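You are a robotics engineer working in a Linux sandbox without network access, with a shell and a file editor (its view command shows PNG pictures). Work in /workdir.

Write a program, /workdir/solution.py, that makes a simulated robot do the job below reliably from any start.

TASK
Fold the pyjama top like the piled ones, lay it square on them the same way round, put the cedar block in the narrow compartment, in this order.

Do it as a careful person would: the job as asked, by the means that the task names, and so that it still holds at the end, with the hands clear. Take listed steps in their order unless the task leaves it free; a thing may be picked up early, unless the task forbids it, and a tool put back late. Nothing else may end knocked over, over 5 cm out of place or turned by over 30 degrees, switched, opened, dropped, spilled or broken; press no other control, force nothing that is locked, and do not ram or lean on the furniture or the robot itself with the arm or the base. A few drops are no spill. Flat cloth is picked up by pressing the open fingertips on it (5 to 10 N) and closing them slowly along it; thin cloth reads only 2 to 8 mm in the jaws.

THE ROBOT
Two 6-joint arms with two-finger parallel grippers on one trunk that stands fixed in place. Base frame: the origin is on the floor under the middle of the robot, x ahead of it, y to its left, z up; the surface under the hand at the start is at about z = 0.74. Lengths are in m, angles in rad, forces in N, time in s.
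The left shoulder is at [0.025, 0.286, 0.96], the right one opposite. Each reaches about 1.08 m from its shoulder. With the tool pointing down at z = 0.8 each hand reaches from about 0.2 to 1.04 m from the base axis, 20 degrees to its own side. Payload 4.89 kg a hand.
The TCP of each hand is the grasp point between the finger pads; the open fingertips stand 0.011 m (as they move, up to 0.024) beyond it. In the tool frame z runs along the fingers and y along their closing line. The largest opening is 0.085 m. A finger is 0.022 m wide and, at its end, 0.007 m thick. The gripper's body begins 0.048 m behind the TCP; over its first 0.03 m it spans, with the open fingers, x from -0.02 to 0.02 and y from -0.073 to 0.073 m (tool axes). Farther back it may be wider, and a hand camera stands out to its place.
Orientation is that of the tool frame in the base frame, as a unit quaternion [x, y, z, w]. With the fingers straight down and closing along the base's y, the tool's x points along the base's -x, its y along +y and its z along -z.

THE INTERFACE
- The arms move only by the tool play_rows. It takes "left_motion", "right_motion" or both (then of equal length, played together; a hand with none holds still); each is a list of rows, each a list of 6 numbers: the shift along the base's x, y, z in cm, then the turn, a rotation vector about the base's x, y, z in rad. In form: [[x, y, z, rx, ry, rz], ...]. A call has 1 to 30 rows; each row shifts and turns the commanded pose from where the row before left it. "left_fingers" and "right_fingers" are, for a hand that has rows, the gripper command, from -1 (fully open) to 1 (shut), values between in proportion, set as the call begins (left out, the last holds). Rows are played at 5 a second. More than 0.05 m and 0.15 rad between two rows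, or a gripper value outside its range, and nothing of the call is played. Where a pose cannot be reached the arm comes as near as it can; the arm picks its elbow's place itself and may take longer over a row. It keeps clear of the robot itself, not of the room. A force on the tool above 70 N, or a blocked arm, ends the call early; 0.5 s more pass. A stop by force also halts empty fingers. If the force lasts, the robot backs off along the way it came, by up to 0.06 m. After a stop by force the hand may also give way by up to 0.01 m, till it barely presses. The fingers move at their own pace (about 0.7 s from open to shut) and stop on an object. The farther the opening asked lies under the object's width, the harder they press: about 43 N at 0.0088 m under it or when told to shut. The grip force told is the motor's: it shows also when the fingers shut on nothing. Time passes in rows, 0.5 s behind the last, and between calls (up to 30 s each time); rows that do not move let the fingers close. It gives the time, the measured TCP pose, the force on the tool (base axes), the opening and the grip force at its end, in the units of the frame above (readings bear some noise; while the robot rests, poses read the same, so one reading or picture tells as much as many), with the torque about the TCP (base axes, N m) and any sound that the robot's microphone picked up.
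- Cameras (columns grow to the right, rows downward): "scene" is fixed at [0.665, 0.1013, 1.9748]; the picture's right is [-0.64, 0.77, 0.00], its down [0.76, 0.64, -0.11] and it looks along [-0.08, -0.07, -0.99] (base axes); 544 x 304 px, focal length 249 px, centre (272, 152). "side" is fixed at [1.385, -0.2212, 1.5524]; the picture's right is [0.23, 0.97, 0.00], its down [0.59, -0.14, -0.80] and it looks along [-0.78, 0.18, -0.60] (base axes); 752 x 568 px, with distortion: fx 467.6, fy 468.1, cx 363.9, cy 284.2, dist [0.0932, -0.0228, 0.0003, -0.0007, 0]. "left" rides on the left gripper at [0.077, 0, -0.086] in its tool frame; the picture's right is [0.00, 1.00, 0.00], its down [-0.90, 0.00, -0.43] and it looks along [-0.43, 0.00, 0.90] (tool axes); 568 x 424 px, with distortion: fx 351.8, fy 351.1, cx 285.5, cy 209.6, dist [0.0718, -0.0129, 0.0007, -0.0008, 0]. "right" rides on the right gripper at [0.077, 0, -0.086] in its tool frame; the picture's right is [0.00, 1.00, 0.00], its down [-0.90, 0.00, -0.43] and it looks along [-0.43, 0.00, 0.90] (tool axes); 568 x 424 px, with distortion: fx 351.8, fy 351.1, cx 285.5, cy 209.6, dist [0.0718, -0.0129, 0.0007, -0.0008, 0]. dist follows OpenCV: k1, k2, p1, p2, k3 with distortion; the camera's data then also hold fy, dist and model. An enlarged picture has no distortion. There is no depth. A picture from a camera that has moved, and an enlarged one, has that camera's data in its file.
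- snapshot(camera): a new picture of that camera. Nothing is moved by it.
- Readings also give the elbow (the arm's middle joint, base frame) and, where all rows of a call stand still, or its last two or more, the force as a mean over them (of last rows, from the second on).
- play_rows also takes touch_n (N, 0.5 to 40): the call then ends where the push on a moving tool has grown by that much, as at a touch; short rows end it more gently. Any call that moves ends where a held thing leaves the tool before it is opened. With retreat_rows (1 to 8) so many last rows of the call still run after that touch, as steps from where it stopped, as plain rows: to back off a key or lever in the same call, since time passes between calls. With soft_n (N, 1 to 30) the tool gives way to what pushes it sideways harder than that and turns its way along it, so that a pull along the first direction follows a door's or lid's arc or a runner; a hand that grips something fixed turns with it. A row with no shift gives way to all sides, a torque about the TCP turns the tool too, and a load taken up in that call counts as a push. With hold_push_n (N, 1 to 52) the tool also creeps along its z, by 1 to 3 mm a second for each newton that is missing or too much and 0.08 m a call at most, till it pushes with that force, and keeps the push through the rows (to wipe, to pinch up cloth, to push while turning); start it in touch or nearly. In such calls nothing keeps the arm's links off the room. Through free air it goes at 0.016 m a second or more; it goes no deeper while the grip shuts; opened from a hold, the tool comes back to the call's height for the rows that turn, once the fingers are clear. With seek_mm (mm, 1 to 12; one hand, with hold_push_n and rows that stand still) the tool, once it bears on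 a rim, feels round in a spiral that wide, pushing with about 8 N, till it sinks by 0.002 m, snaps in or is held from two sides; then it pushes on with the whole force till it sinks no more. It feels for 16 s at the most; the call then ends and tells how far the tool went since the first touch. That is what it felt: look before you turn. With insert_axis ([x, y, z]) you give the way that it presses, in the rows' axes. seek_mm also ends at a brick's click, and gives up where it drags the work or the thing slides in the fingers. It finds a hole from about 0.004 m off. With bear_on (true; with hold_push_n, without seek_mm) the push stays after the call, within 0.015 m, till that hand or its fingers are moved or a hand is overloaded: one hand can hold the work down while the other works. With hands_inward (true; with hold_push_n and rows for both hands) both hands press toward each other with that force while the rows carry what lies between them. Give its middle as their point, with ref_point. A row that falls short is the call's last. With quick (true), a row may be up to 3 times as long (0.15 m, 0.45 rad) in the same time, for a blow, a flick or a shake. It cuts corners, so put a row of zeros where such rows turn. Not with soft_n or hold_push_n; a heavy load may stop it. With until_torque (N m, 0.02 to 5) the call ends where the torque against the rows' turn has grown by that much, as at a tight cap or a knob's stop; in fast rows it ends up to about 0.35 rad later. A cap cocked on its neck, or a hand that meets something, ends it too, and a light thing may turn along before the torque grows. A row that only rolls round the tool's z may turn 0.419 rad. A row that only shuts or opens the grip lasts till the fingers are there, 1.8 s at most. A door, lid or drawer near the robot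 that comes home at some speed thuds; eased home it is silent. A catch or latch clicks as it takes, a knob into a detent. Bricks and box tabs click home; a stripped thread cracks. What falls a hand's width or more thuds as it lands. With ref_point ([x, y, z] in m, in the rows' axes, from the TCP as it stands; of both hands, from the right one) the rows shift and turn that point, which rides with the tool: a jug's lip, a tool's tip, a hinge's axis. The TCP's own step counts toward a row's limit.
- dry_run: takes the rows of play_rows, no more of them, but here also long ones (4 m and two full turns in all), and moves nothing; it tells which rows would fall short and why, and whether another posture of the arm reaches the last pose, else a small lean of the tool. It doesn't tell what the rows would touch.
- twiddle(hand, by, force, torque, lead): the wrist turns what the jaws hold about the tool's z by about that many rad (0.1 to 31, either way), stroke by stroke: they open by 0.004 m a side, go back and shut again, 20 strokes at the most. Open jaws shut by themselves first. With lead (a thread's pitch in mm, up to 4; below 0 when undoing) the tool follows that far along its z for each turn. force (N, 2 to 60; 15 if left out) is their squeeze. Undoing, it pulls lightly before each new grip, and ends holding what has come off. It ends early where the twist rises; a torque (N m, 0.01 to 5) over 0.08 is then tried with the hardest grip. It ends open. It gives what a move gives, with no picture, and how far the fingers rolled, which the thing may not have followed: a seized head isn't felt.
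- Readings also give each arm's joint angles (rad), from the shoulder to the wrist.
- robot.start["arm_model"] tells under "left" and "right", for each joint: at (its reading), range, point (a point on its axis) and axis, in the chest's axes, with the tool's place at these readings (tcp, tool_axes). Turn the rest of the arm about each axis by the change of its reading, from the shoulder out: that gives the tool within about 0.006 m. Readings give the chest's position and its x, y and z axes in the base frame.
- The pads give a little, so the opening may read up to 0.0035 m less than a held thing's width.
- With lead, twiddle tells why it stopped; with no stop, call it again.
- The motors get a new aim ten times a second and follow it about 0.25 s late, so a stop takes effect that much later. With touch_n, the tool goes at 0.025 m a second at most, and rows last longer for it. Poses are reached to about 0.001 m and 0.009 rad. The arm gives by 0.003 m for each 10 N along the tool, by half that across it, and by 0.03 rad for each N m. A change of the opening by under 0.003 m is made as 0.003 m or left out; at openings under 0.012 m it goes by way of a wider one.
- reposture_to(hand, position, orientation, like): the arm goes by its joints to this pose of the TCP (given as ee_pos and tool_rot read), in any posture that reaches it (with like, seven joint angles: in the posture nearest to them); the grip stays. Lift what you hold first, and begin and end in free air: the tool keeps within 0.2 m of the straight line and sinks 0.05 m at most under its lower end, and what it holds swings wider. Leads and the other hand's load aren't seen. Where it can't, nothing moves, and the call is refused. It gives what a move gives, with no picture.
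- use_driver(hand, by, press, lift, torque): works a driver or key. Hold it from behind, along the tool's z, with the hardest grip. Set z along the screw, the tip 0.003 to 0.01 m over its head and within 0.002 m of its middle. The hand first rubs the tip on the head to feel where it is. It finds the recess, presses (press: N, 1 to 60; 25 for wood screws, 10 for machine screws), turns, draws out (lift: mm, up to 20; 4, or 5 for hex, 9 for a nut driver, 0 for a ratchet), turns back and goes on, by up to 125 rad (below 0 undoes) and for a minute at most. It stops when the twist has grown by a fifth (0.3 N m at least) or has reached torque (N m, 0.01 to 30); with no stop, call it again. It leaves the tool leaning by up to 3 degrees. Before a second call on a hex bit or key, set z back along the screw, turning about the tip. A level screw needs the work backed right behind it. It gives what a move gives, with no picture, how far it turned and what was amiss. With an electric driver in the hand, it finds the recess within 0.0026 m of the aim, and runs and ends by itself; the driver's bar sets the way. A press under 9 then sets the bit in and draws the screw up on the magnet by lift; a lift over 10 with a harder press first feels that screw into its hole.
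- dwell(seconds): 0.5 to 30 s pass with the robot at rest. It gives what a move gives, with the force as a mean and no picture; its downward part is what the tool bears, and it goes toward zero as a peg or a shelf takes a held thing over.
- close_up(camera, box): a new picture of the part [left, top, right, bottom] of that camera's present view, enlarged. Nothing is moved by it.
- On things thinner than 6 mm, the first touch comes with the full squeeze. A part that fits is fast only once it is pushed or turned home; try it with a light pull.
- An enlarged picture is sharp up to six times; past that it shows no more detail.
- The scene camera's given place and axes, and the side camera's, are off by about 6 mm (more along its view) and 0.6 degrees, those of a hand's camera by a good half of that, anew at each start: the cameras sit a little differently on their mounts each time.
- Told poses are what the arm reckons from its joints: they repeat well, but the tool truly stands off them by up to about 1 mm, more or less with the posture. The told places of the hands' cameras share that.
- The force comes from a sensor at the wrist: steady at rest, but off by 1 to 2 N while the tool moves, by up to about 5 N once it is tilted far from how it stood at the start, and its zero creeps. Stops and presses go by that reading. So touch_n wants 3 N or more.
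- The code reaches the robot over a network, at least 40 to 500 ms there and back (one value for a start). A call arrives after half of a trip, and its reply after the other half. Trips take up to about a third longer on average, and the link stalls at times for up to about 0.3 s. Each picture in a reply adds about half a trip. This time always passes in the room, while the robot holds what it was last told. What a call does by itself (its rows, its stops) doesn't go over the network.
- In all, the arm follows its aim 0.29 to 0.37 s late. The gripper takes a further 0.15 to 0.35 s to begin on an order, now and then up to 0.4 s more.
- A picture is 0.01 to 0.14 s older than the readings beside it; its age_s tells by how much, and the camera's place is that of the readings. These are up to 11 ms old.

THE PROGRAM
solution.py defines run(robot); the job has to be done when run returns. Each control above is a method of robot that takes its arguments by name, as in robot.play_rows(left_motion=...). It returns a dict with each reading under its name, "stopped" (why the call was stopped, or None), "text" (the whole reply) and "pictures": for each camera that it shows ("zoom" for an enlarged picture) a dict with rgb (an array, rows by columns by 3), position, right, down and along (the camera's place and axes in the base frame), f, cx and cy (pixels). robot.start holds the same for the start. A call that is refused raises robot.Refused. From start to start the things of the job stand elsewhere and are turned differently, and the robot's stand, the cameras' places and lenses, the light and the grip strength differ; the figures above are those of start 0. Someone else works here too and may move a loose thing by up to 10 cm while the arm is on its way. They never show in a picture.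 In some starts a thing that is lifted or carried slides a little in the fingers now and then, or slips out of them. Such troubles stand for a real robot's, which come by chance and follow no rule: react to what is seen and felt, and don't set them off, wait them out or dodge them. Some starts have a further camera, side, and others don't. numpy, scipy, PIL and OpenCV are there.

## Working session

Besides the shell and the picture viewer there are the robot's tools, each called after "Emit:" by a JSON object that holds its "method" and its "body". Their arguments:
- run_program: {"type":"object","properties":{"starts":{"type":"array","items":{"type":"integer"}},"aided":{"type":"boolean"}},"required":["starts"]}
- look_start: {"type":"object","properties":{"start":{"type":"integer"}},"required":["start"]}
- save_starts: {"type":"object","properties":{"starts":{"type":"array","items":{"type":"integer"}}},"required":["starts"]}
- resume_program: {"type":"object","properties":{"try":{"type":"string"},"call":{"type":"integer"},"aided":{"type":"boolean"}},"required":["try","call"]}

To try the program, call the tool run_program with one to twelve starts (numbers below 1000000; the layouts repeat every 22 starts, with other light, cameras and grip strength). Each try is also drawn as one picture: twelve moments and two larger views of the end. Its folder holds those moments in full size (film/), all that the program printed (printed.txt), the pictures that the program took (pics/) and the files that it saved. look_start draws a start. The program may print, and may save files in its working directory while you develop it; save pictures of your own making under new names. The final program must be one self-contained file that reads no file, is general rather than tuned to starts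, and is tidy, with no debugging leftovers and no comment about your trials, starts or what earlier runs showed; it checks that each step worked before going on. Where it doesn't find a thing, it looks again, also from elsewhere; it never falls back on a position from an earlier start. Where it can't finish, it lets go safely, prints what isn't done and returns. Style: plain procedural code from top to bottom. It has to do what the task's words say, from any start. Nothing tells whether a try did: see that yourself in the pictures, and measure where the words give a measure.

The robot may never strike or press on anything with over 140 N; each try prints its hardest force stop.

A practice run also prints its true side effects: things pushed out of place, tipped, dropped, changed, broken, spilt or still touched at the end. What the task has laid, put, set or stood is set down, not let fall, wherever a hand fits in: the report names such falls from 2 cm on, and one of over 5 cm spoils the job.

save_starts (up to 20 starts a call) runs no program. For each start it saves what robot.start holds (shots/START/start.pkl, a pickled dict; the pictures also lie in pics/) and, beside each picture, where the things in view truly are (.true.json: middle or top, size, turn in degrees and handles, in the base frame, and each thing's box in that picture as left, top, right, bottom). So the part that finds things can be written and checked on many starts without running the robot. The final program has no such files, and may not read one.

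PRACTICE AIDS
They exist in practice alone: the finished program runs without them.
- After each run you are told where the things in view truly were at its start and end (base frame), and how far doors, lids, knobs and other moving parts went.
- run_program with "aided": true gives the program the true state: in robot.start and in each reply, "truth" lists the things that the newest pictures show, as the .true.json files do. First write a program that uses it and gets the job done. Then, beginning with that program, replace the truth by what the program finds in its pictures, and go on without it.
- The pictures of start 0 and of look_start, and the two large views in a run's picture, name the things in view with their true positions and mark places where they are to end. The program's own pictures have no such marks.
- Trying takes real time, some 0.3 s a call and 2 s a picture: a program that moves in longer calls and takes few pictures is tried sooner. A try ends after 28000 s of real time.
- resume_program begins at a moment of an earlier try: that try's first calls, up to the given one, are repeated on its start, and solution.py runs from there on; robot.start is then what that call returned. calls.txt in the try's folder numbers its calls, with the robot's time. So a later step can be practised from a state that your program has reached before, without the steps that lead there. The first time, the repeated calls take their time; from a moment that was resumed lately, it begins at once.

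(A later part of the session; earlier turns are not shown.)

```bash
cd /workdir; for r in runs/023_start*; do echo "== $r"; grep -E "spread the top|once more|not yet|packet|on pile|not done|fetching|folding" $r/log.txt | python3 -c "
import sys,re
out=[]
for l in sys.stdin:
    t=re.match(r'\[ *\d+ +([\d.]+)\] (.*)',l); s=t.group(2)
    m=re.match(r'spread the top \((\w+)\), since (.*)',s)
    if m: out.append(m.group(1)+('' if 'does not show' in m.group(2) else '['+m.group(2).replace('its ','').replace('it ','')+']'))
    elif s.startswith('folding'): out.append('F')
    elif s.startswith('packet'): out.append(s[:31])
    else: out.append('\n   <%s %s>'%(t.group(1),s[:230]))
print(' '.join(out))
"; done
```

```text
== runs/023_start22
draw draw ends shoulders[front is up] shoulders smooth hem shoulders[a sleeve is not spread] smooth F F F packet 0.212 x 0.172 fill 0.979 packet 0.212 x 0.172 fill 0.977 
   <479.7 on pile: beyond [ 7. 10. -6. 13.] print [-20.   3.] 0.92 neck [-18.  -5.] creases 0 TRUE c [[-99, -102], [-109, 93], [100, -82], [92, 82]] neck [-108.   -4.] mid [-3.  0.] top 0.822> 
   <479.7 not yet: the top on the pile lies off the middle> 
   <498.9 fetching the top from the tray> draw draw 
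   <627.7 not yet: the top would not lie flat> 
   <630.3 not done: the top is not lying folded on the pile> 
   <630.3 not done: the cedar block is not in the narrow compartment>
== runs/023_start23
draw draw ends shoulders[is not drawn out] smooth[collar is curled] shoulders[collar is curled] smooth[is off bed] F F F packet 0.214 x 0.178 fill 0.936 packet 0.214 x 0.179 fill 0.932 
   <404.3 on pile: beyond [15. 11. -3.  1.] print [-18.  -1.] 0.97 neck [-18. -18.] creases 0 TRUE c [[-99, -105], [-119, 78], [103, -80], [97, 85]] neck [-113.  -18.] mid [ 3. -1.] top 0.821>
== runs/023_start25
draw draw draw draw draw ends shoulders[is not drawn out] smooth[a sleeve is not spread] shoulders[a sleeve is not spread] smooth[collar is curled] shoulders[a sleeve is not spread] smooth[collar is curled] F F F packet 0.213 x 0.177 fill 0.942 packet 0.212 x 0.177 fill 0.945 
   <537.6 on pile: beyond [11.  4. -6.  5.] print [-20.   6.] 1.00 neck [-23.   8.] creases 0 TRUE c [[-106, -92], [-105, 92], [102, -77], [98, 82]] neck [-114.    6.] mid [1. 2.] top 0.822> 
   <537.6 not yet: the top on the pile lies off the middle> 
   <559.1 fetching the top from the tray> 
   <620.8 not yet: the top would not lie flat> 
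   <624.1 not done: the top is not lying folded on the pile> 
   <624.1 not done: the cedar block is not in the narrow compartment>
== runs/023_start26
draw draw ends ends draw ends shoulders[front is up] smooth[is off bed] shoulders[collar is curled] smooth[is off bed] F F F packet 0.217 x 0.175 fill 0.954 packet 0.217 x 0.174 fill 0.957 
   <446.5 on pile: beyond [15. 19. -4. 23.] print [-19.   9.] 1.05 neck [-20.  15.] creases 0 TRUE c [[-130, -82], [-95, 113], [87, -76], [104, 84]] neck [-109.   16.] mid [-10.   6.] top 0.825> 
   <446.5 not yet: the top on the pile stands out> 
   <464.9 fetching the top from the tray> draw draw ends shoulders[front is up] 
   <627.4 not yet: the top would not lie flat> 
   <631.3 not done: the top is not lying folded on the pile> 
   <631.3 not done: the cedar block is not in the narrow compartment>
== runs/023_start28
draw draw ends shoulders[is not drawn out] smooth[collar is curled] shoulders[collar is curled] smooth[is off bed] F F F packet 0.213 x 0.179 fill 0.938 packet 0.214 x 0.179 fill 0.937 
   <352.6 not yet: the pile is too far away for both hands> draw draw draw ends shoulders[is not drawn out] smooth[is off bed] F F F packet 0.222 x 0.174 fill 0.932 packet 0.222 x 0.174 fill 0.932 
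   <735.1 on pile: beyond [ 3. -1.  2. 11.] print [-5. 12.] 1.07 neck [-11.  14.] creases 0 TRUE c [[-102, -77], [-85, 103], [102, -81], [101, 84]] neck [-103.    9.] mid [9. 2.] top 0.822>
== runs/023_start30
draw draw ends hem draw ends hem shoulders[front is up] shoulders[front is up] smooth ends shoulders[is not drawn out] smooth F F F packet 0.222 x 0.175 fill 0.947 packet 0.222 x 0.175 fill 0.947 
   <561.0 on pile: beyond [ 4.  6. -0. 19.] print [-10.   6.] 1.14 neck [-11.  -3.] creases 0 TRUE c [[-87, -100], [-96, 110], [105, -74], [100, 85]] neck [-105.   -2.] mid [1. 7.] top 0.822> 
   <561.0 not yet: the top on the pile stands out> 
   <576.3 fetching the top from the tray> 
   <632.8 not yet: the top would not lie flat> 
   <636.3 not done: the top is not lying folded on the pile> 
   <636.3 not done: the cedar block is not in the narrow compartment>
== runs/023_start31
draw draw ends shoulders[front is up] smooth hem shoulders[a sleeve is not spread] smooth[a sleeve is not spread] F F F packet 0.218 x 0.182 fill 0.930 packet 0.217 x 0.182 fill 0.930 
   <402.4 on pile: beyond [ 9. 29. -4. 25.] print [-16.   6.] 1.00 neck [-20.   2.] creases 0 TRUE c [[-87, -126], [-103, 118], [100, -78], [98, 84]] neck [-110.    4.] mid [-5.  0.] top 0.823> 
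   <402.4 not yet: the top on the pile stands out> 
   <421.9 fetching the top from the tray> draw draw ends ends hem 
   <625.5 not yet: the top would not lie flat> 
   <630.3 not done: the top is not lying folded on the pile> 
   <630.3 not done: the cedar block is not in the narrow compartment>
== runs/023_start33
draw draw ends ends shoulders[front is up] smooth[collar is curled] hem F F F packet 0.220 x 0.188 fill 0.918 packet 0.220 x 0.186 fill 0.924 
   <425.6 on pile: beyond [ 4. -4. -2. 25.] print [-11.  15.] 1.04 neck [-12.  20.] creases 0 TRUE c [[-99, -78], [-92, 117], [89, -83], [106, 87]] neck [-103.   18.] mid [ 3. 11.] top 0.821> 
   <425.6 not yet: the top on the pile stands out> 
   <446.4 fetching the top from the tray> draw draw ends 
   <626.6 not yet: the top would not lie flat> 
   <630.0 not done: the top is not lying folded on the pile> 
   <630.0 not done: the cedar block is not in the narrow compartment>
== runs/023_start34
draw draw ends shoulders[is not drawn out] smooth[is off bed] F F F packet 0.219 x 0.177 fill 0.942 packet 0.219 x 0.177 fill 0.942 
   <285.8 on pile: beyond [12.  7. -4. 15.] print [-11.   4.] 1.08 neck [-15.  -3.] creases 0 TRUE c [[-88, -101], [-104, 95], [102, -79], [98, 85]] neck [-107.   -4.] mid [2. 3.] top 0.819>
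== runs/023_start35
draw draw ends ends 
   <169.2 once more: the fingers hold no cloth> draw ends hem draw ends shoulders[front is up] smooth hem shoulders[a sleeve is not spread] smooth[is off bed] F F 
   <553.0 not yet: a side fold is off its line> draw draw 
   <621.7 not yet: the top would not lie flat> 
   <623.8 not done: the top is not lying folded on the pile> 
   <623.8 not done: the cedar block is not in the narrow compartment>
== runs/023_start39
draw draw ends hem ends shoulders[is not drawn out] smooth[is off bed] F F F packet 0.216 x 0.174 fill 0.948 packet 0.216 x 0.174 fill 0.947 
   <433.4 on pile: beyond [10. -2. -4. 30.] print [-17.  12.] 1.02 neck [-21.   9.] creases 0 TRUE c [[-100, -88], [-97, 122], [103, -75], [97, 85]] neck [-111.    6.] mid [-1. 10.] top 0.820> 
   <433.4 not yet: the top on the pile stands out> 
   <458.0 fetching the top from the tray> draw draw 
   <611.0 not yet: the top would not lie flat> 
   <613.7 not done: the top is not lying folded on the pile> 
   <613.7 not done: the cedar block is not in the narrow compartment>
== runs/023_start41
draw draw ends shoulders[front is up] shoulders smooth shoulders[collar is curled] smooth F 
   <285.6 not yet: a side fold is off its line> shoulders[is not drawn out] smooth hem shoulders[a sleeve is not spread] smooth F F F packet 0.237 x 0.173 fill 0.943 packet 0.238 x 0.173 fill 0.945 
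   <575.4 on pile: beyond [ 3. 18. 11.  6.] print [16.  2.] 1.12 neck [17. -8.] creases 0 TRUE c [[-86, -113], [-104, 94], [120, -79], [105, 80]] neck [-80. -11.] mid [17. -6.] top 0.819> 
   <575.4 not yet: the top on the pile stands out> 
   <590.6 fetching the top from the tray> 
   <630.8 not yet: the top would not lie flat> 
   <633.2 not done: the top is not lying folded on the pile> 
   <633.2 not done: the cedar block is not in the narrow compartment>
```

```bash
cd /workdir; cat dev/v_stack.py; python3 dev/v_stack.py '023*' 330 1 4
```

```text
import sys,glob; sys.path.insert(0,'/workdir/dev')
from states import *
tiles=[]
W=int(sys.argv[2]); n=int(sys.argv[3])
for f in sorted(glob.glob('/workdir/runs/%s/d*_stack.pkl'%sys.argv[1])):
    pics=load(f); pile=pile_frame()
    for k,p in enumerate(pics[:n]):
        g=np.stack(np.meshgrid(np.linspace(-0.15,0.15,W),np.linspace(-0.15,0.15,W),indexing='ij'),-1)
        c,sh=rectified(p,at_height(to_table(pile,g),TABLE_Z+0.06).astype(np.float32))
        im=np.ascontiguousarray(np.clip(c[...,::-1],0,255).astype(np.uint8))
        if k==0:
            a=((np.array([-1,1])[:,None]*PILE_SIZE/2+0.15)/0.3*W).astype(int)
            for x in a[:,0]:
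                for y in a[:,1]: cv2.drawMarker(im,(int(y),int(x)),(255,0,0),0,9)
            cv2.putText(im,f.split('runs/')[1][:-10],(2,12),0,0.45,(255,255,255),1)
        tiles.append(im)
sheet(tiles,int(sys.argv[4]))
```

View /tmp/m.png

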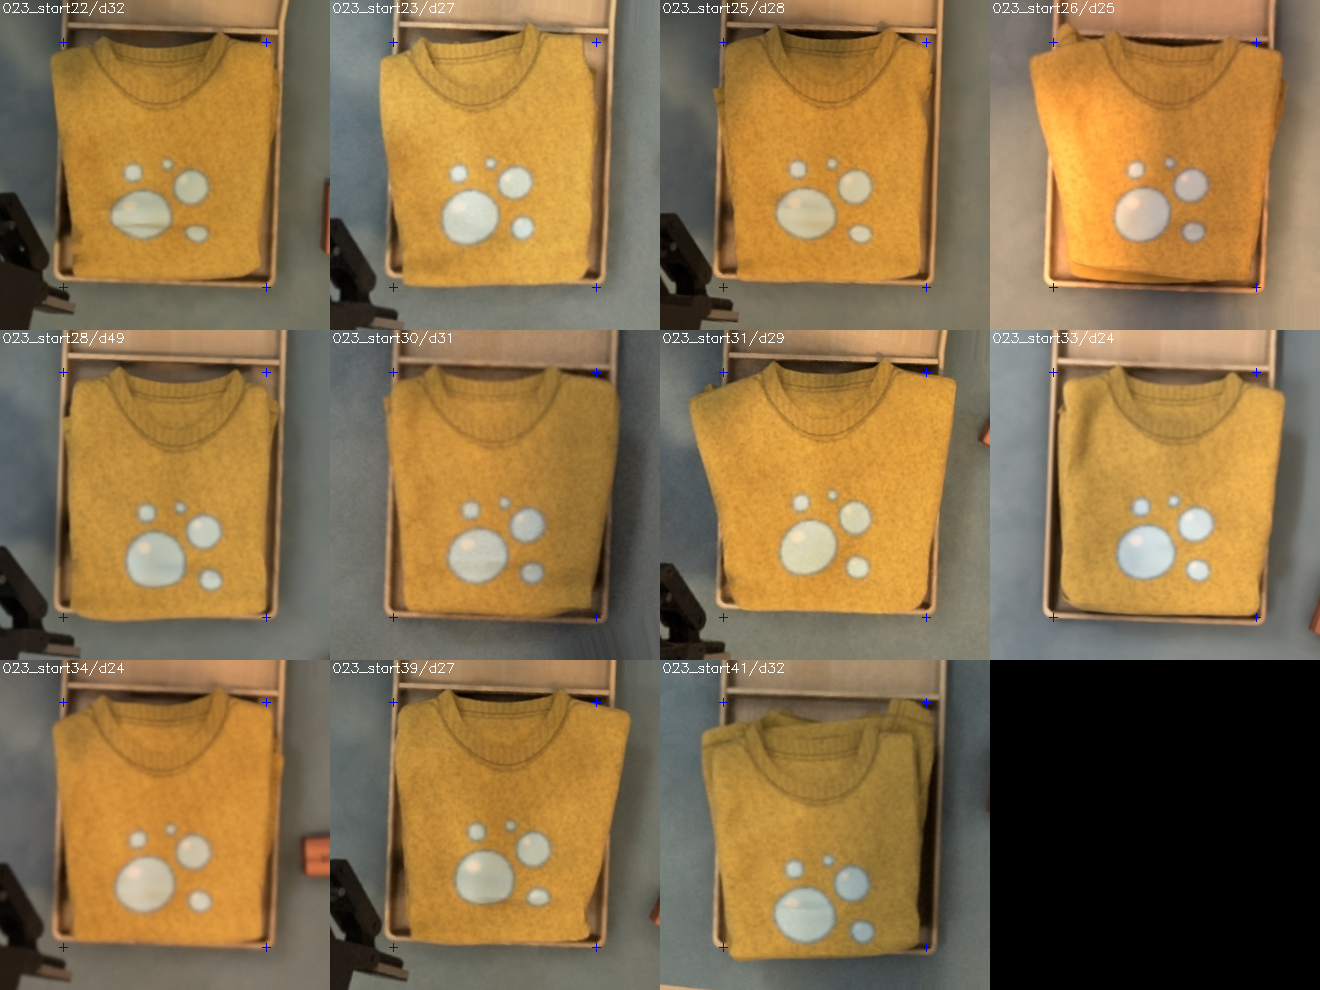

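```bash
cd /workdir; for f in dev/e_tr.py dev/e_tr2.py dev/e_lay.py; do echo "## $f"; cat $f | head -60; done; ls runs | tr '\n' ' '; cat dev/rv.sh
```

```text
## dev/e_tr.py
def run(robot):
    pics = resume(robot, '011_start2/d09_top.pkl')
    frame = np.array([0.7875, -0.1195, np.pi - 0.02])
    c = cloth_in(pics, TABLE_Z + 0.012)
    q = to_frame(frame, c['points']); e = q[q[:, 0] > 0.15]
    ys = np.percentile(e[:, 1], [0.5, 99.5]) + [0.018, -0.018]; xs = [q[np.abs(q[:, 1] - y) < 0.01][:, 0].max() - 0.01 for y in ys]; dbg(xs, ys)
    spots = dict(zip(('left', 'right'), np.stack([xs, ys], 1)))
    yaws = {h: frame[2] - np.pi - SIDE[h] * np.pi / 2 for h in HANDS}
    pile = np.array([0.817, 0.337, np.radians(8)]); top = 0.048; half = (ys[1] - ys[0]) / 2 + 0.003
    pinch({h: pose(to_table(frame, spots[h]), 0.006, yaws[h]) for h in HANDS}, 0.04); dsnap('pinched', r=70)
    move({h: [pose(to_table(frame, (x, spots[h][1])), z, yaws[h]) for x, z in ((0.19, 0.1), (0.06, 0.21), (0.05, 0.3))] for h in HANDS}, step=0.03); dsnap('hang', r=110); hs('hang')
    yaws = {h: pile[2] - SIDE[h] * np.pi / 2 for h in HANDS}
    off = -0.12 * unit([0.11, 0.085])
    def at(x, z): return {h: [pose(to_table(pile, off + (x, SIDE[h] * half)), z, yaws[h])] for h in HANDS}
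    move(at(-0.17, 0.3), step=0.035)
    move(at(-0.16, 0.23), step=0.025); dsnap('over', r=110)
    move(at(-0.02, top + 0.1), step=0.025); dsnap('half', r=90)
    move(at(0.103, top + 0.015), step=0.025); dsnap('down', r=80); hs('down')
    hold_still(['right'], 1, {'right': 0.035})
    move({'right': [shifted('right', -0.03, -0.03, 0.04), shifted('right', -0.1, -0.15, 0.15)]}); dsnap('one', at=np.r_[pile[:2], 0.79], r=80)
    hand = 'left'
    move({hand: [pose(to_table(pile, (0.103, half)), top + 0.012, yaws[hand])]}, step=0.015); dsnap('drawn', at=np.r_[pile[:2], 0.79], r=70); hs('drawn')
    hold_still([hand], 1, {hand: 0.035})
    move({hand: [shifted(hand, x=0.005, z=0.05), shifted(hand, z=0.12)]})
    travel({hand: view_pose(np.r_[pile[:2], 0.8], 0.42, pile[2], 0.1)}, {hand: OPEN})
    p = snapshot(hand); dump('pile', [p]); dbg(truth())
    show('pile', top_view([p], 0.80), [box_corners(pile, (0.229, 0.189))], {'print': np.zeros(MAP_SHAPE, bool), 'points': pile[None, :2]}, 0.2)
    dsnap('done', at=np.r_[pile[:2], 0.79], r=60)
## dev/e_tr2.py
def run(robot):
    pics = resume(robot, '011_start2/d09_top.pkl')
    frame = np.array([0.7875, -0.1195, np.pi - 0.02])
    c = cloth_in(pics, TABLE_Z + 0.012)
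    q = to_frame(frame, c['points']); e = q[q[:, 0] > 0.15]
    ys = np.percentile(e[:, 1], [0.5, 99.5]) + [0.018, -0.018]; xs = [q[np.abs(q[:, 1] - y) < 0.01][:, 0].max() - 0.01 for y in ys]; dbg(xs, ys)
    spots = dict(zip(('left', 'right'), np.stack([xs, ys], 1)))
    yaws = {h: frame[2] - np.pi - SIDE[h] * np.pi / 2 for h in HANDS}
    pile = np.array([0.817, 0.337, np.radians(8)]); top = 0.048; half = (ys[1] - ys[0]) / 2 + 0.003
    pinch({h: pose(to_table(frame, spots[h]), 0.006, yaws[h]) for h in HANDS}, 0.04); 
    move({h: [pose(to_table(frame, (x, spots[h][1])), z, yaws[h]) for x, z in ((0.19, 0.1), (0.06, 0.21), (0.05, 0.3))] for h in HANDS}, step=0.03); hs('hang')
    yaws = {h: pile[2] - SIDE[h] * np.pi / 2 for h in HANDS}
    off = np.array([-0.17, 0])
    def at(x, z): return {h: [pose(to_table(pile, off + (x, SIDE[h] * half)), z, yaws[h])] for h in HANDS}
    move(at(-0.2, 0.3), step=0.035)
    move(at(-0.18, 0.225), step=0.025); dsnap('over', r=110)
    move(at(-0.02, top + 0.075), step=0.025); dsnap('half', r=90)
    move(at(0.103, top + 0.015), step=0.025); dsnap('down', r=80); hs('down')
    hold_still(HANDS, 1, {h: 0.035 for h in HANDS})
    move({'left': [shifted('left', z=0.04), shifted('left', z=0.1)], 'right': [shifted('right', 0, 0, 0.04), shifted('right', -0.1, -0.2, 0.15)]}); dsnap('one', at=np.r_[pile[:2], 0.79], r=80)
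    hand = 'left'; half = 0
    pinch({hand: pose(to_table(pile, off + (0.103, 0)), top + 0.004, yaws[hand])}, 0.035); dsnap('regrip', r=70)
    move({hand: [shifted(hand, z=0.012)]})
    move({hand: [pose(to_table(pile, (0.103, half)), top + 0.012, yaws[hand])]}, step=0.015); dsnap('drawn', at=np.r_[pile[:2], 0.79], r=70); hs('drawn')
    hold_still([hand], 1, {hand: 0.035})
    move({hand: [shifted(hand, x=0.005, z=0.05), shifted(hand, z=0.12)]})
    travel({hand: view_pose(np.r_[pile[:2], 0.8], 0.48, pile[2], 0.1)}, {hand: OPEN})
    p = snapshot(hand); dump('pile', [p]); dbg(truth())
    show('pile', top_view([p], 0.80), [box_corners(pile, (0.229, 0.189))], {'print': np.zeros(MAP_SHAPE, bool), 'points': pile[None, :2]}, 0.2)
    dsnap('done', at=np.r_[pile[:2], 0.79], r=60)
## dev/e_lay.py
FIRST = 19
def run(robot):
    s = int(re.search(r'start(\d+)', os.getcwd()).group(1))
    d = sorted(f for f in os.listdir('/workdir/runs/018_start%d' % s) if f.endswith('top.pkl'))[-1]
    resume(robot, '018_start%d/%s' % (s, d))
    name, var = open('/workdir/dev/queue.txt').read().strip().split('\n')[int(os.getcwd().split('/')[-1][:3]) - FIRST].split(' ', 1)
    VAR.update(eval(var)); VAR['force'] = None; dbg('variant', name, var)
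    try:
        lay_packet(*look_at_packet(state['bed']))
        check_stack()
    except Failed as e: dbg('failed', e)
002_start0 003_start0 003_start2 003_start3 004_start0 004_start12 004_start2 004_start3 005_start0 005_start12 005_start2 005_start3 005_start7 005_start9 006_start0 006_start1 006_start2 006_start3 006_start4 006_start5 007_start2 008_start2 009_start2 010_start2 011_start2 012_start2 013_start2 014_start2 015_start0 015_start1 015_start11 015_start12 015_start15 015_start2 015_start3 015_start4 015_start5 015_start7 015_start8 015_start9 016_start11 016_start15 016_start5 017_start0 017_start10 017_start11 017_start13 017_start14 017_start16 017_start17 017_start19 017_start3 017_start4 017_start6 017_start8 018_start0 018_start1 018_start14 018_start15 018_start16 018_start18 018_start19 018_start2 018_start3 018_start5 018_start7 018_start8 019_start14 020_start14 021_start14 022_start14 023_start22 023_start23 023_start25 023_start26 023_start28 023_start30 023_start31 023_start33 023_start34 023_start35 023_start39 023_start41 #!/bin/bash
# usage: rv.sh RUN COLS WIDTH PATTERN starts...
r=$1; c=$2; w=$3; p=$4; shift 4
python3 - "$r" "$c" "$w" "$p" "$@" <<'P'
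import sys,glob,cv2,numpy as np,re
r,c,w,p,*ss=sys.argv[1:]; c=int(c); w=int(w); rows=[]
ds=[f'/workdir/runs/{r}_start{s}' for s in ss] or sorted(glob.glob(f'/workdir/runs/{r}_*'),key=lambda d:int(re.search(r'start(\d+)',d).group(1)))
tiles=[]
for d in ds:
    fs=[f for f in sorted(glob.glob(d+'/v*.jpg')) if re.search(p.split('@')[0],f.split('/')[-1])]
    if '@' in p: fs=eval('fs['+p.split('@')[1]+']')
    for f in fs:
        im=cv2.imread(f); s=w/max(im.shape[:2]); im=cv2.resize(im,None,fx=s,fy=s,interpolation=cv2.INTER_AREA)
        t=np.zeros((w,w,3),np.uint8); t[:im.shape[0],:im.shape[1]]=im[:w,:w]
        cv2.putText(t,d.split('start')[-1]+' '+f.split('/')[-1][1:-4],(2,13),0,0.45,(255,255,255),1); tiles.append(t)
    if '@' not in p:
        while len(tiles)%c: tiles.append(np.zeros((w,w,3),np.uint8))
while len(tiles)%c: tiles.append(np.zeros((w,w,3),np.uint8))
cv2.imwrite('/tmp/m.png',np.vstack([np.hstack(tiles[i:i+c]) for i in range(0,len(tiles),c)]))
P
```

```bash
cd /workdir; bash dev/rv.sh 023 4 330 'carry'; grep -h -E "lean|lifted|down " runs/023_start{22,23,26,31,39,34}/log.txt | tail -0; for s in 22 23 25 26 28 30 31 33 34 39 41; do echo -n "$s: "; grep -E " down | lean " runs/023_start$s/log.txt | cut -c13-150 | tr '\n' ' '; echo; done
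```

```text
22:  down l z65.9 w4.0 F[0.1, -1.2, 0.4] r z66.0 w4.4 F[0.1, 1.0, -1.8]  lean [0.005655343531927165, 0.47604995018613006] 
23:  down l z65.1 w3.2 F[-0.7, -0.7, 0.5] r z65.6 w4.0 F[0.4, -0.1, 1.3]  lean [0.004000534773926499, 0.5038701757758318] 
25:  down l z65.7 w4.7 F[-0.6, -1.1, 0.6] r z65.5 w4.7 F[-0.9, 2.0, 0.7]  lean [0.0028272239258243384, 0.4737609062140443] 
26:  down l z64.7 w2.2 F[1.0, 0.0, 0.9] r z64.6 w4.7 F[1.1, -0.2, 1.3]  lean [0.002828510095655804, 0.00800001333340562] 
28:  down l z65.5 w5.2 F[-0.9, -1.0, 0.0] r z65.3 w5.2 F[-1.7, 1.1, 0.9]  lean [0.001999243762297072, 0.5291502501467038] 
30:  down l z65.3 w5.0 F[1.7, -0.3, 1.7] r z64.6 w2.2 F[0.7, 0.8, 0.7]  lean [0.002000293397925992, 0.006325388217978643] 
31:  down l z64.7 w3.2 F[-1.1, -0.5, -0.6] r z64.7 w2.8 F[-0.2, 0.8, 0.5]  lean [0.0, 0.3760078856397929] 
33:  down l z64.2 w3.5 F[0.5, -0.8, 1.1] r z63.9 w5.1 F[0.8, 1.0, 0.6]  lean [0.060157314300245596, 0.0] 
34:  down l z65.1 w4.0 F[-0.9, -0.6, 1.1] r z65.3 w4.8 F[-1.4, 3.8, -0.5]  lean [0.004472799469496093, 0.505937198037227] 
39:  down l z64.3 w2.5 F[-0.3, -3.2, 2.0] r z65.0 w3.5 F[0.1, 2.8, -0.2]  lean [0.0028280349976253422, 0.5469348449614135] 
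41:  down l z66.1 w4.8 F[1.4, -2.0, 0.7] r z65.7 w3.6 F[0.0, 2.2, 0.3]  lean [0.010192061437594855, 0.008246539745001844] 
```

View /tmp/m.png

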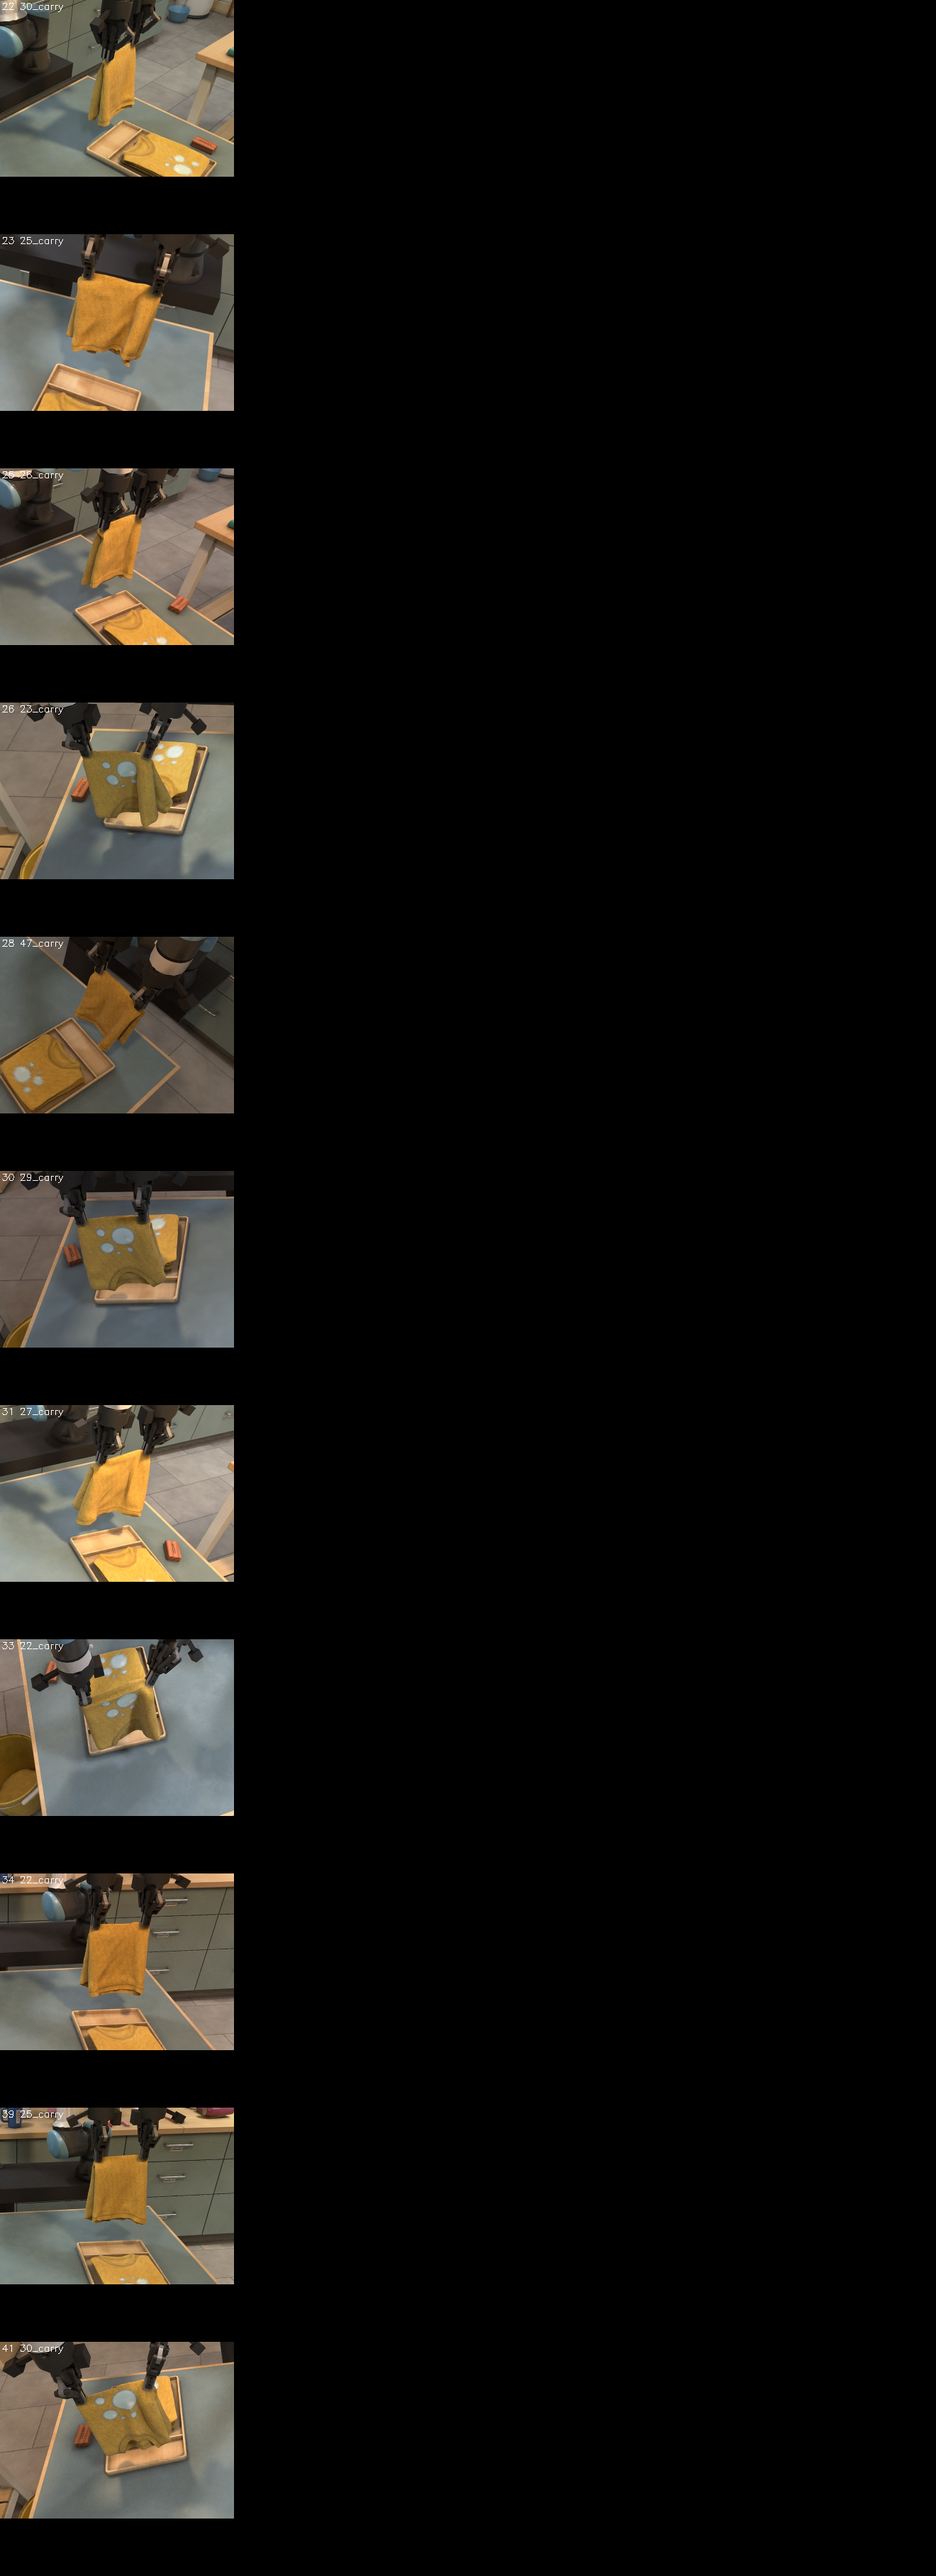

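```bash
cd /workdir; for s in 22 23 25 26 28 30 31 33 34 35 39 41; do echo "== $s"; grep -E "widths|packet" runs/023_start$s/log.txt | cut -c13-110 | awk '!(/packet/ && p){print} {p=/packet/}' | tr '\n' ' ' | sed 's/0\.\([0-9][0-9][0-9]\)[0-9]*/\1/g'; echo; done; sed -n '/folding one/,/not yet/p' runs/023_start35/log.txt | cut -c1-170 | grep -v grips;  bash dev/rv.sh 023 6 250 'fold@:' 35 41 31
```

```text
== 22
 widths [080] [087]  widths [080 071] [087 085]  packet 212 x 172 fill 979 {'top_z': 777, 'lies_open': 0.25} 
== 23
 widths [074] [085]  widths [073 077 ] [087 087]  packet 214 x 178 fill 936 {'top_z': 784, 'lies_open': 0.25} 
== 25
 widths [075] [084]  widths [081 074] [090 082]  packet 213 x 177 fill 942 {'top_z': 0.78, 'lies_open': 0.25} 
== 26
 widths [066] [081]  widths [070 075] [086 086 ]  packet 217 x 175 fill 954 {'top_z': 778, 'lies_open': 0.25} 
== 28
 widths [070] [081]  widths [071 073] [088 086]  packet 213 x 179 fill 938 {'top_z': 778, 'lies_open': 0.25}  widths [072] [086]  widths [074 073] [090 082]  packet 222 x 174 fill 932 {'top_z': 782, 'lies_open': 0.25} 
== 30
 widths [079] [085]  widths [079 0.08  ] [087 082]  packet 222 x 175 fill 947 {'top_z': 774, 'lies_open': 0.25} 
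== 31
 widths [073] [087]  widths [073 084] [087 092]  packet 218 x 182 fill 930 {'top_z': 781, 'lies_open': 0.26} 
== 33
 widths [069] [093]  widths [076 075] [094 089]  packet 220 x 188 fill 918 {'top_z': 783, 'lies_open': 0.25} 
== 34
 widths [0.08] [088]  widths [077 078] [088 085]  packet 219 x 177 fill 942 {'top_z': 773, 'lies_open': 0.25} 
== 35
 widths [079] [085]  widths [081 057] [089 086] 
== 39
 widths [080] [086]  widths [081 074] [090 082]  packet 216 x 174 fill 948 {'top_z': 774, 'lies_open': 0.24} 
== 41
 widths [063] [073]  widths [076] [082]  widths [078 074] [085 083 ]  packet 237 x 173 fill 943 {'top_z': 777, 'lies_open': 0.27} 
[3274 503.6] folding one side in
[3307 509.7] pressed l z-0.3 w24.0 F[1.0, 1.3, 7.5] r z0.2 w24.3 F[-0.8, -0.5, 8.4]
[3395 515.8] pinched l z-0.1 w3.2 F[2.1, -0.1, 8.0] r z0.7 w6.1 F[0.8, 1.3, 6.8]
[3411 517.3] lifted l z10.9 w2.4 F[1.0, -0.3, -0.7] r z12.3 w5.6 F[0.5, -0.1, -1.3]
[3459 521.3] landed l z12.6 w2.4 F[0.7, -0.3, -1.1] r z11.7 w5.1 F[1.2, 0.0, -0.4]
[3494 527.4] fold look True [0.0049 0.0032] -0.015856760710183604 {'top_z': 0.771, 'lies_open': 0.72}
[3494 527.4] widths [0.0794] [0.0852]
[3494 527.4] folding the other side in
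[3520 533.4] pressed l z-0.6 w23.7 F[-0.9, 0.6, 7.7] r z0.7 w24.8 F[0.6, -1.1, 7.6]
[3572 539.5] pinched l z-0.6 w1.6 F[-1.0, -0.1, 7.1] r z1.1 w3.2 F[1.1, -1.5, 7.2]
[3583 541.0] lifted l z11.8 w1.6 F[1.0, 0.4, -0.6] r z13.1 w3.2 F[1.1, -0.3, -0.3]
[3622 545.6] landed l z15.0 w1.6 F[-0.3, 0.5, 0.4] r z15.8 w2.9 F[0.6, 0.0, 1.6]
[3647 553.0] fold look True [ 0.0042 -0.0064] 0.04369474923239558 {'top_z': 0.775, 'lies_open': 0.44}
[3647 553.0] widths [0.0818 0.0574] [0.0895 0.0867]
[3647 553.0] not yet: a side fold is off its line
```

View /tmp/m.png

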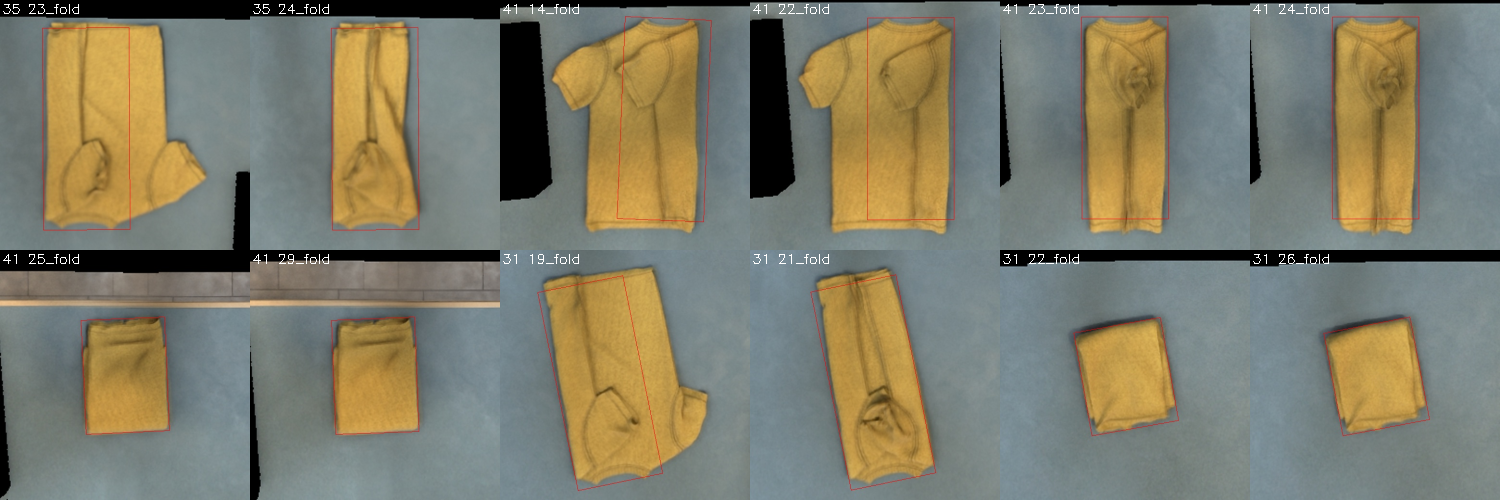

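```bash
cd /workdir; for s in 22 23 25 26 28 30 31 33 34 35 39 41; do echo -n "$s: "; grep -B14 "folding one" runs/023_start$s/log.txt | grep body | tail -1 | cut -c13-200 | tr -s ' '; done; grep -E "mount|points agree" runs/023_start41/log.txt | cut -c1-150; sed -n '/not yet: a side/,/packet/p' runs/023_start41/log.txt | grep -v -E "grips|pressed|pinched" | cut -c1-190 | tr -s ' ' | tail -32
```

```text
22:  body [ 0.4377 0.159 0.4298 -0.1563] cuffs [ 0.109 0.2406 0.111 -0.2361] skew 0.024 cover 1.000 gaps -1.4 4.2
23:  body [ 0.4403 0.1594 0.4105 -0.1558] cuffs [ 0.1135 0.2423 0.101 -0.2446] skew 0.063 cover 1.000 gaps -5.4 2.2
25:  body [ 0.4396 0.1564 0.4348 -0.159 ] cuffs [ 0.1045 0.2451 0.1065 -0.2441] skew -0.045 cover 1.000 gaps -4.5 1.4
26:  body [ 0.4454 0.157 0.4233 -0.157 ] cuffs [ 0.1165 0.2441 0.1102 -0.2436] skew 0.038 cover 1.000 gaps -2.2 1.5
28:  body [ 0.4262 0.1507 0.4367 -0.1543] cuffs [ 0.1059 0.2476 0.1134 -0.243 ] skew -0.029 cover 1.000 gaps -4.0 1.2
30:  body [ 0.4352 0.1568 0.4337 -0.1568] cuffs [ 0.1175 0.2381 0.1056 -0.2428] skew 0.029 cover 1.000 gaps -3.8 2.2
31:  body [ 0.4411 0.1544 0.4246 -0.1544] cuffs [ 0.1123 0.2434 0.1422 -0.2065] skew 0.035 cover 1.000 gaps -4.9 3.6
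33:  body [ 0.4133 0.1486 0.4346 -0.1486] cuffs [ 0.1106 0.228 0.0839 -0.2068] skew 0.041 cover 1.000 gaps -3.3 1.9
34:  body [ 0.437 0.1566 0.4235 -0.1566] cuffs [ 0.1171 0.2401 0.1047 -0.2463] skew 0.035 cover 1.000 gaps -2.6 1.7
35:  body [ 0.4282 0.1545 0.4241 -0.1545] cuffs [ 0.1175 0.2216 0.1132 -0.2451] skew 0.003 cover 1.000 gaps -5.4 2.4
39:  body [ 0.4392 0.1587 0.4372 -0.1587] cuffs [ 0.109 0.2437 0.1057 -0.2495] skew 0.004 cover 1.000 gaps -3.5 1.4
41:  body [ 0.4391 0.1573 0.4494 -0.1573] cuffs [ 0.1171 0.2355 0.1299 -0.2258] skew -0.003 cover 1.000 gaps -4.1 1.8
[  33  15.3] left camera: 140 points agree on its mount
[  33  15.3] mount left [ 1.1405 -1.8849 -0.3811  0.0088 -2.6329 -1.8667] 310 122
[  33  15.3] right camera: 183 points agree on its mount
[  33  15.3] mount right [-2.5077 -0.9033  0.0817 -2.5746 -4.3407  0.1122] 507 29
[2231 377.8] top: 0.492 long, 0.135 m2, collar -0.2 {'top_z': 0.771, 'lies_open': 0.9}
[2231 377.8] body [ 0.4382 0.1472 0.4443 -0.1472] cuffs [ 0.1296 0.1874 0.1509 -0.2063] skew -0.042 cover 0.999 gaps -4.6 2.3
[2231 377.8] seam 1.002 print 0.0000
[2231 377.8] seam 1.005 print 0.0000
[2314 391.9] lifted l z12.8 w2.0 F[-0.5, -1.0, -0.7] r z11.7 w3.2 F[-0.8, 0.5, -0.5]
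[2357 397.3] taut 0.33907751130458474 [0.002, 0.0029]
[2390 402.1] laid l z9.3 w2.0 F[0.5, 0.2, 0.3] r z8.2 w2.9 F[-1.5, 1.4, 0.7]
[2406 405.1] spread the top (shoulders), since a sleeve is not spread
[2413 408.3] top: 0.503 long, 0.130 m2, collar 5.0 {'top_z': 0.767, 'lies_open': 0.92}
[2413 408.3] seam 1.084 print 0.0000
[2491 422.5] lifted l z12.3 w4.4 F[0.0, -0.7, -0.4] r z11.9 w1.6 F[-1.1, 0.4, -0.5]
[2499 423.9] taut 0.2931839805754991 [0.0044, 0.0016]
[2531 429.9] spread the top (smooth), since its collar does not show
[2536 433.2] top: 0.518 long, 0.147 m2, collar -1.2 {'top_z': 0.765, 'lies_open': 0.97}
[2536 433.2] body [ 0.4391 0.1573 0.4494 -0.1573] cuffs [ 0.1171 0.2355 0.1299 -0.2258] skew -0.003 cover 1.000 gaps -4.1 1.8
[2536 433.2] seam 1.007 print 0.0000
[2536 433.2] folding one side in
[2612 449.6] lifted l z13.7 w2.0 F[0.0, 0.2, -0.8] r z10.6 w2.0 F[-0.7, 0.2, -0.4]
[2643 453.7] landed l z12.2 w2.0 F[0.8, 2.3, 0.8] r z12.1 w2.0 F[0.2, 0.6, -0.5]
[2662 459.9] fold look True [0.01 0.009] -0.012771551460766788 {'top_z': 0.763, 'lies_open': 0.74}
[2662 459.9] widths [0.0767] [0.0829]
[2662 459.9] folding the other side in
[2741 475.9] lifted l z13.4 w3.6 F[0.3, -1.0, -0.5] r z10.8 w2.0 F[-1.0, 0.3, -0.4]
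[2798 480.1] landed l z15.6 w3.6 F[-0.6, -3.2, 0.2] r z15.6 w2.0 F[-1.2, 0.1, 0.9]
[2818 486.3] fold look True [ 0.0021 -0.0042] -0.00648422062173573 {'top_z': 0.777, 'lies_open': 0.48}
[2818 486.3] widths [0.0789 0.0748] [0.0851 0.083 ]
[2818 486.3] folding the hem up
[2880 501.3] lifted l z16.2 w1.6 F[-0.7, -1.8, -0.3] r z15.2 w0.0 F[-1.0, -0.1, -0.6]
[2899 507.7] fold look False [0.0063 0.0013] -0.012465774035361978 {'top_z': 0.777, 'lies_open': 0.47}
[2942 517.9] lifted l z14.7 w2.3 F[-0.3, -1.4, -1.0] r z15.5 w2.3 F[-0.9, -0.2, -0.6]
[2985 523.6] landed l z22.5 w2.3 F[0.6, 0.5, 0.3] r z22.1 w2.3 F[-1.8, 0.6, 0.5]
[3012 529.1] packet 0.237 x 0.173 fill 0.943 {'top_z': 0.777, 'lies_open': 0.27}
```

```bash
cd /workdir; sed -n '/packet/,/not yet/p' runs/023_start28/log.txt | head -20 | cut -c1-200; bash dev/rv.sh 023 6 250 'top@-1:' 28 >/dev/null; ls runs/023_start41/*.jpg | tr '\n' ' ' | sed 's/runs.023_start41.//g'
```

```text
[1988 316.9] packet 0.213 x 0.179 fill 0.938 {'top_z': 0.778, 'lies_open': 0.25}
[1991 320.1] fit [ 0.8694  0.3834 -0.0963] [0.0013 0.0021 0.0032] [0.0014]
[1991 320.1] grips [0.03371681469282042] 0 {'left': array([ 0.5854,  0.0515,  0.745 , -1.4877, -0.    , -0.    ]), 'right': array([ 0.5936, -0.0824,  0.745 ,  1.6539,  0.    ,  0.    ])}
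[1991 320.1] tray place (0.03371681469282042, array([ 0.6504,  0.4046, -0.0963])) [ 0.8694  0.3834 -0.0963]
[1991 320.1] sliding the tray within reach of both hands
[1993 321.5] fit [ 0.8696  0.3843 -0.0944] [0.0015 0.0021 0.0027] [0.0014]
[2004 329.9] rim l z11.4 w6.0 F[-0.4, 0.7, -0.7]
[2026 340.5] slid l z11.2 w6.0 F[1.8, 0.4, -0.5]
[2034 346.6] fit [ 0.6493  0.4076 -0.0956] [0.0015 0.0019 0.0025] [0.0013]
[2036 348.0] fit [ 0.6495  0.4075 -0.0945] [0.0013 0.0017 0.0023] [0.0012]
[2038 350.0] fit [ 0.6926  0.3986 -0.0638] [0.0021 0.0027 0.0044] [0.0022 0.0033]
[2038 350.0] tray [ 0.6495  0.4075 -0.0945] 84.58631419828905 pile [ 0.6926  0.3986 -0.0638] 86.34423876806919 (array([ 0.058 , -0.0075]), 0.002548) [-0.061 -0.001]
[2043 352.6] packet 0.214 x 0.179 fill 0.937 {'top_z': 0.778, 'lies_open': 0.25}
[2043 352.6] laying the top on the pile
[2043 352.6] not yet: the pile is too far away for both hands
[3579 660.4] packet 0.222 x 0.174 fill 0.932 {'top_z': 0.782, 'lies_open': 0.25}
[3582 663.7] fit [ 0.8694  0.3847 -0.0944] [0.0014 0.002  0.0025] [0.0013]
[3582 663.7] grips [0.03064309713919827] 0 {'left': array([ 0.59  ,  0.0389,  0.745 , -1.5708, -0.    , -0.    ]), 'right': array([ 0.59  , -0.0951,  0.745 ,  1.5708,  0.    , -0.    ])}
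[3582 663.7] tray place (0.03064309713919827, array([ 0.6304,  0.4073, -0.0944])) [ 0.8694  0.3847 -0.0944]
[3582 663.7] sliding the tray within reach of both hands
v01_round.jpg v05_top.jpg v06_top.jpg v07_top.jpg v08_top.jpg v09_top.jpg v10_top.jpg v11_top.jpg v12_top.jpg v13_top.jpg v14_fold.jpg v15_round.jpg v16_top.jpg v17_top.jpg v18_top.jpg v19_top.jpg v20_top.jpg v21_top.jpg v22_fold.jpg v23_fold.jpg v24_fold.jpg v25_fold.jpg v29_fold.jpg v30_carry.jpg v33_done.jpg v34_round.jpg v35_round.jpg v36_round.jpg v37_round.jpg v38_round.jpg 
```

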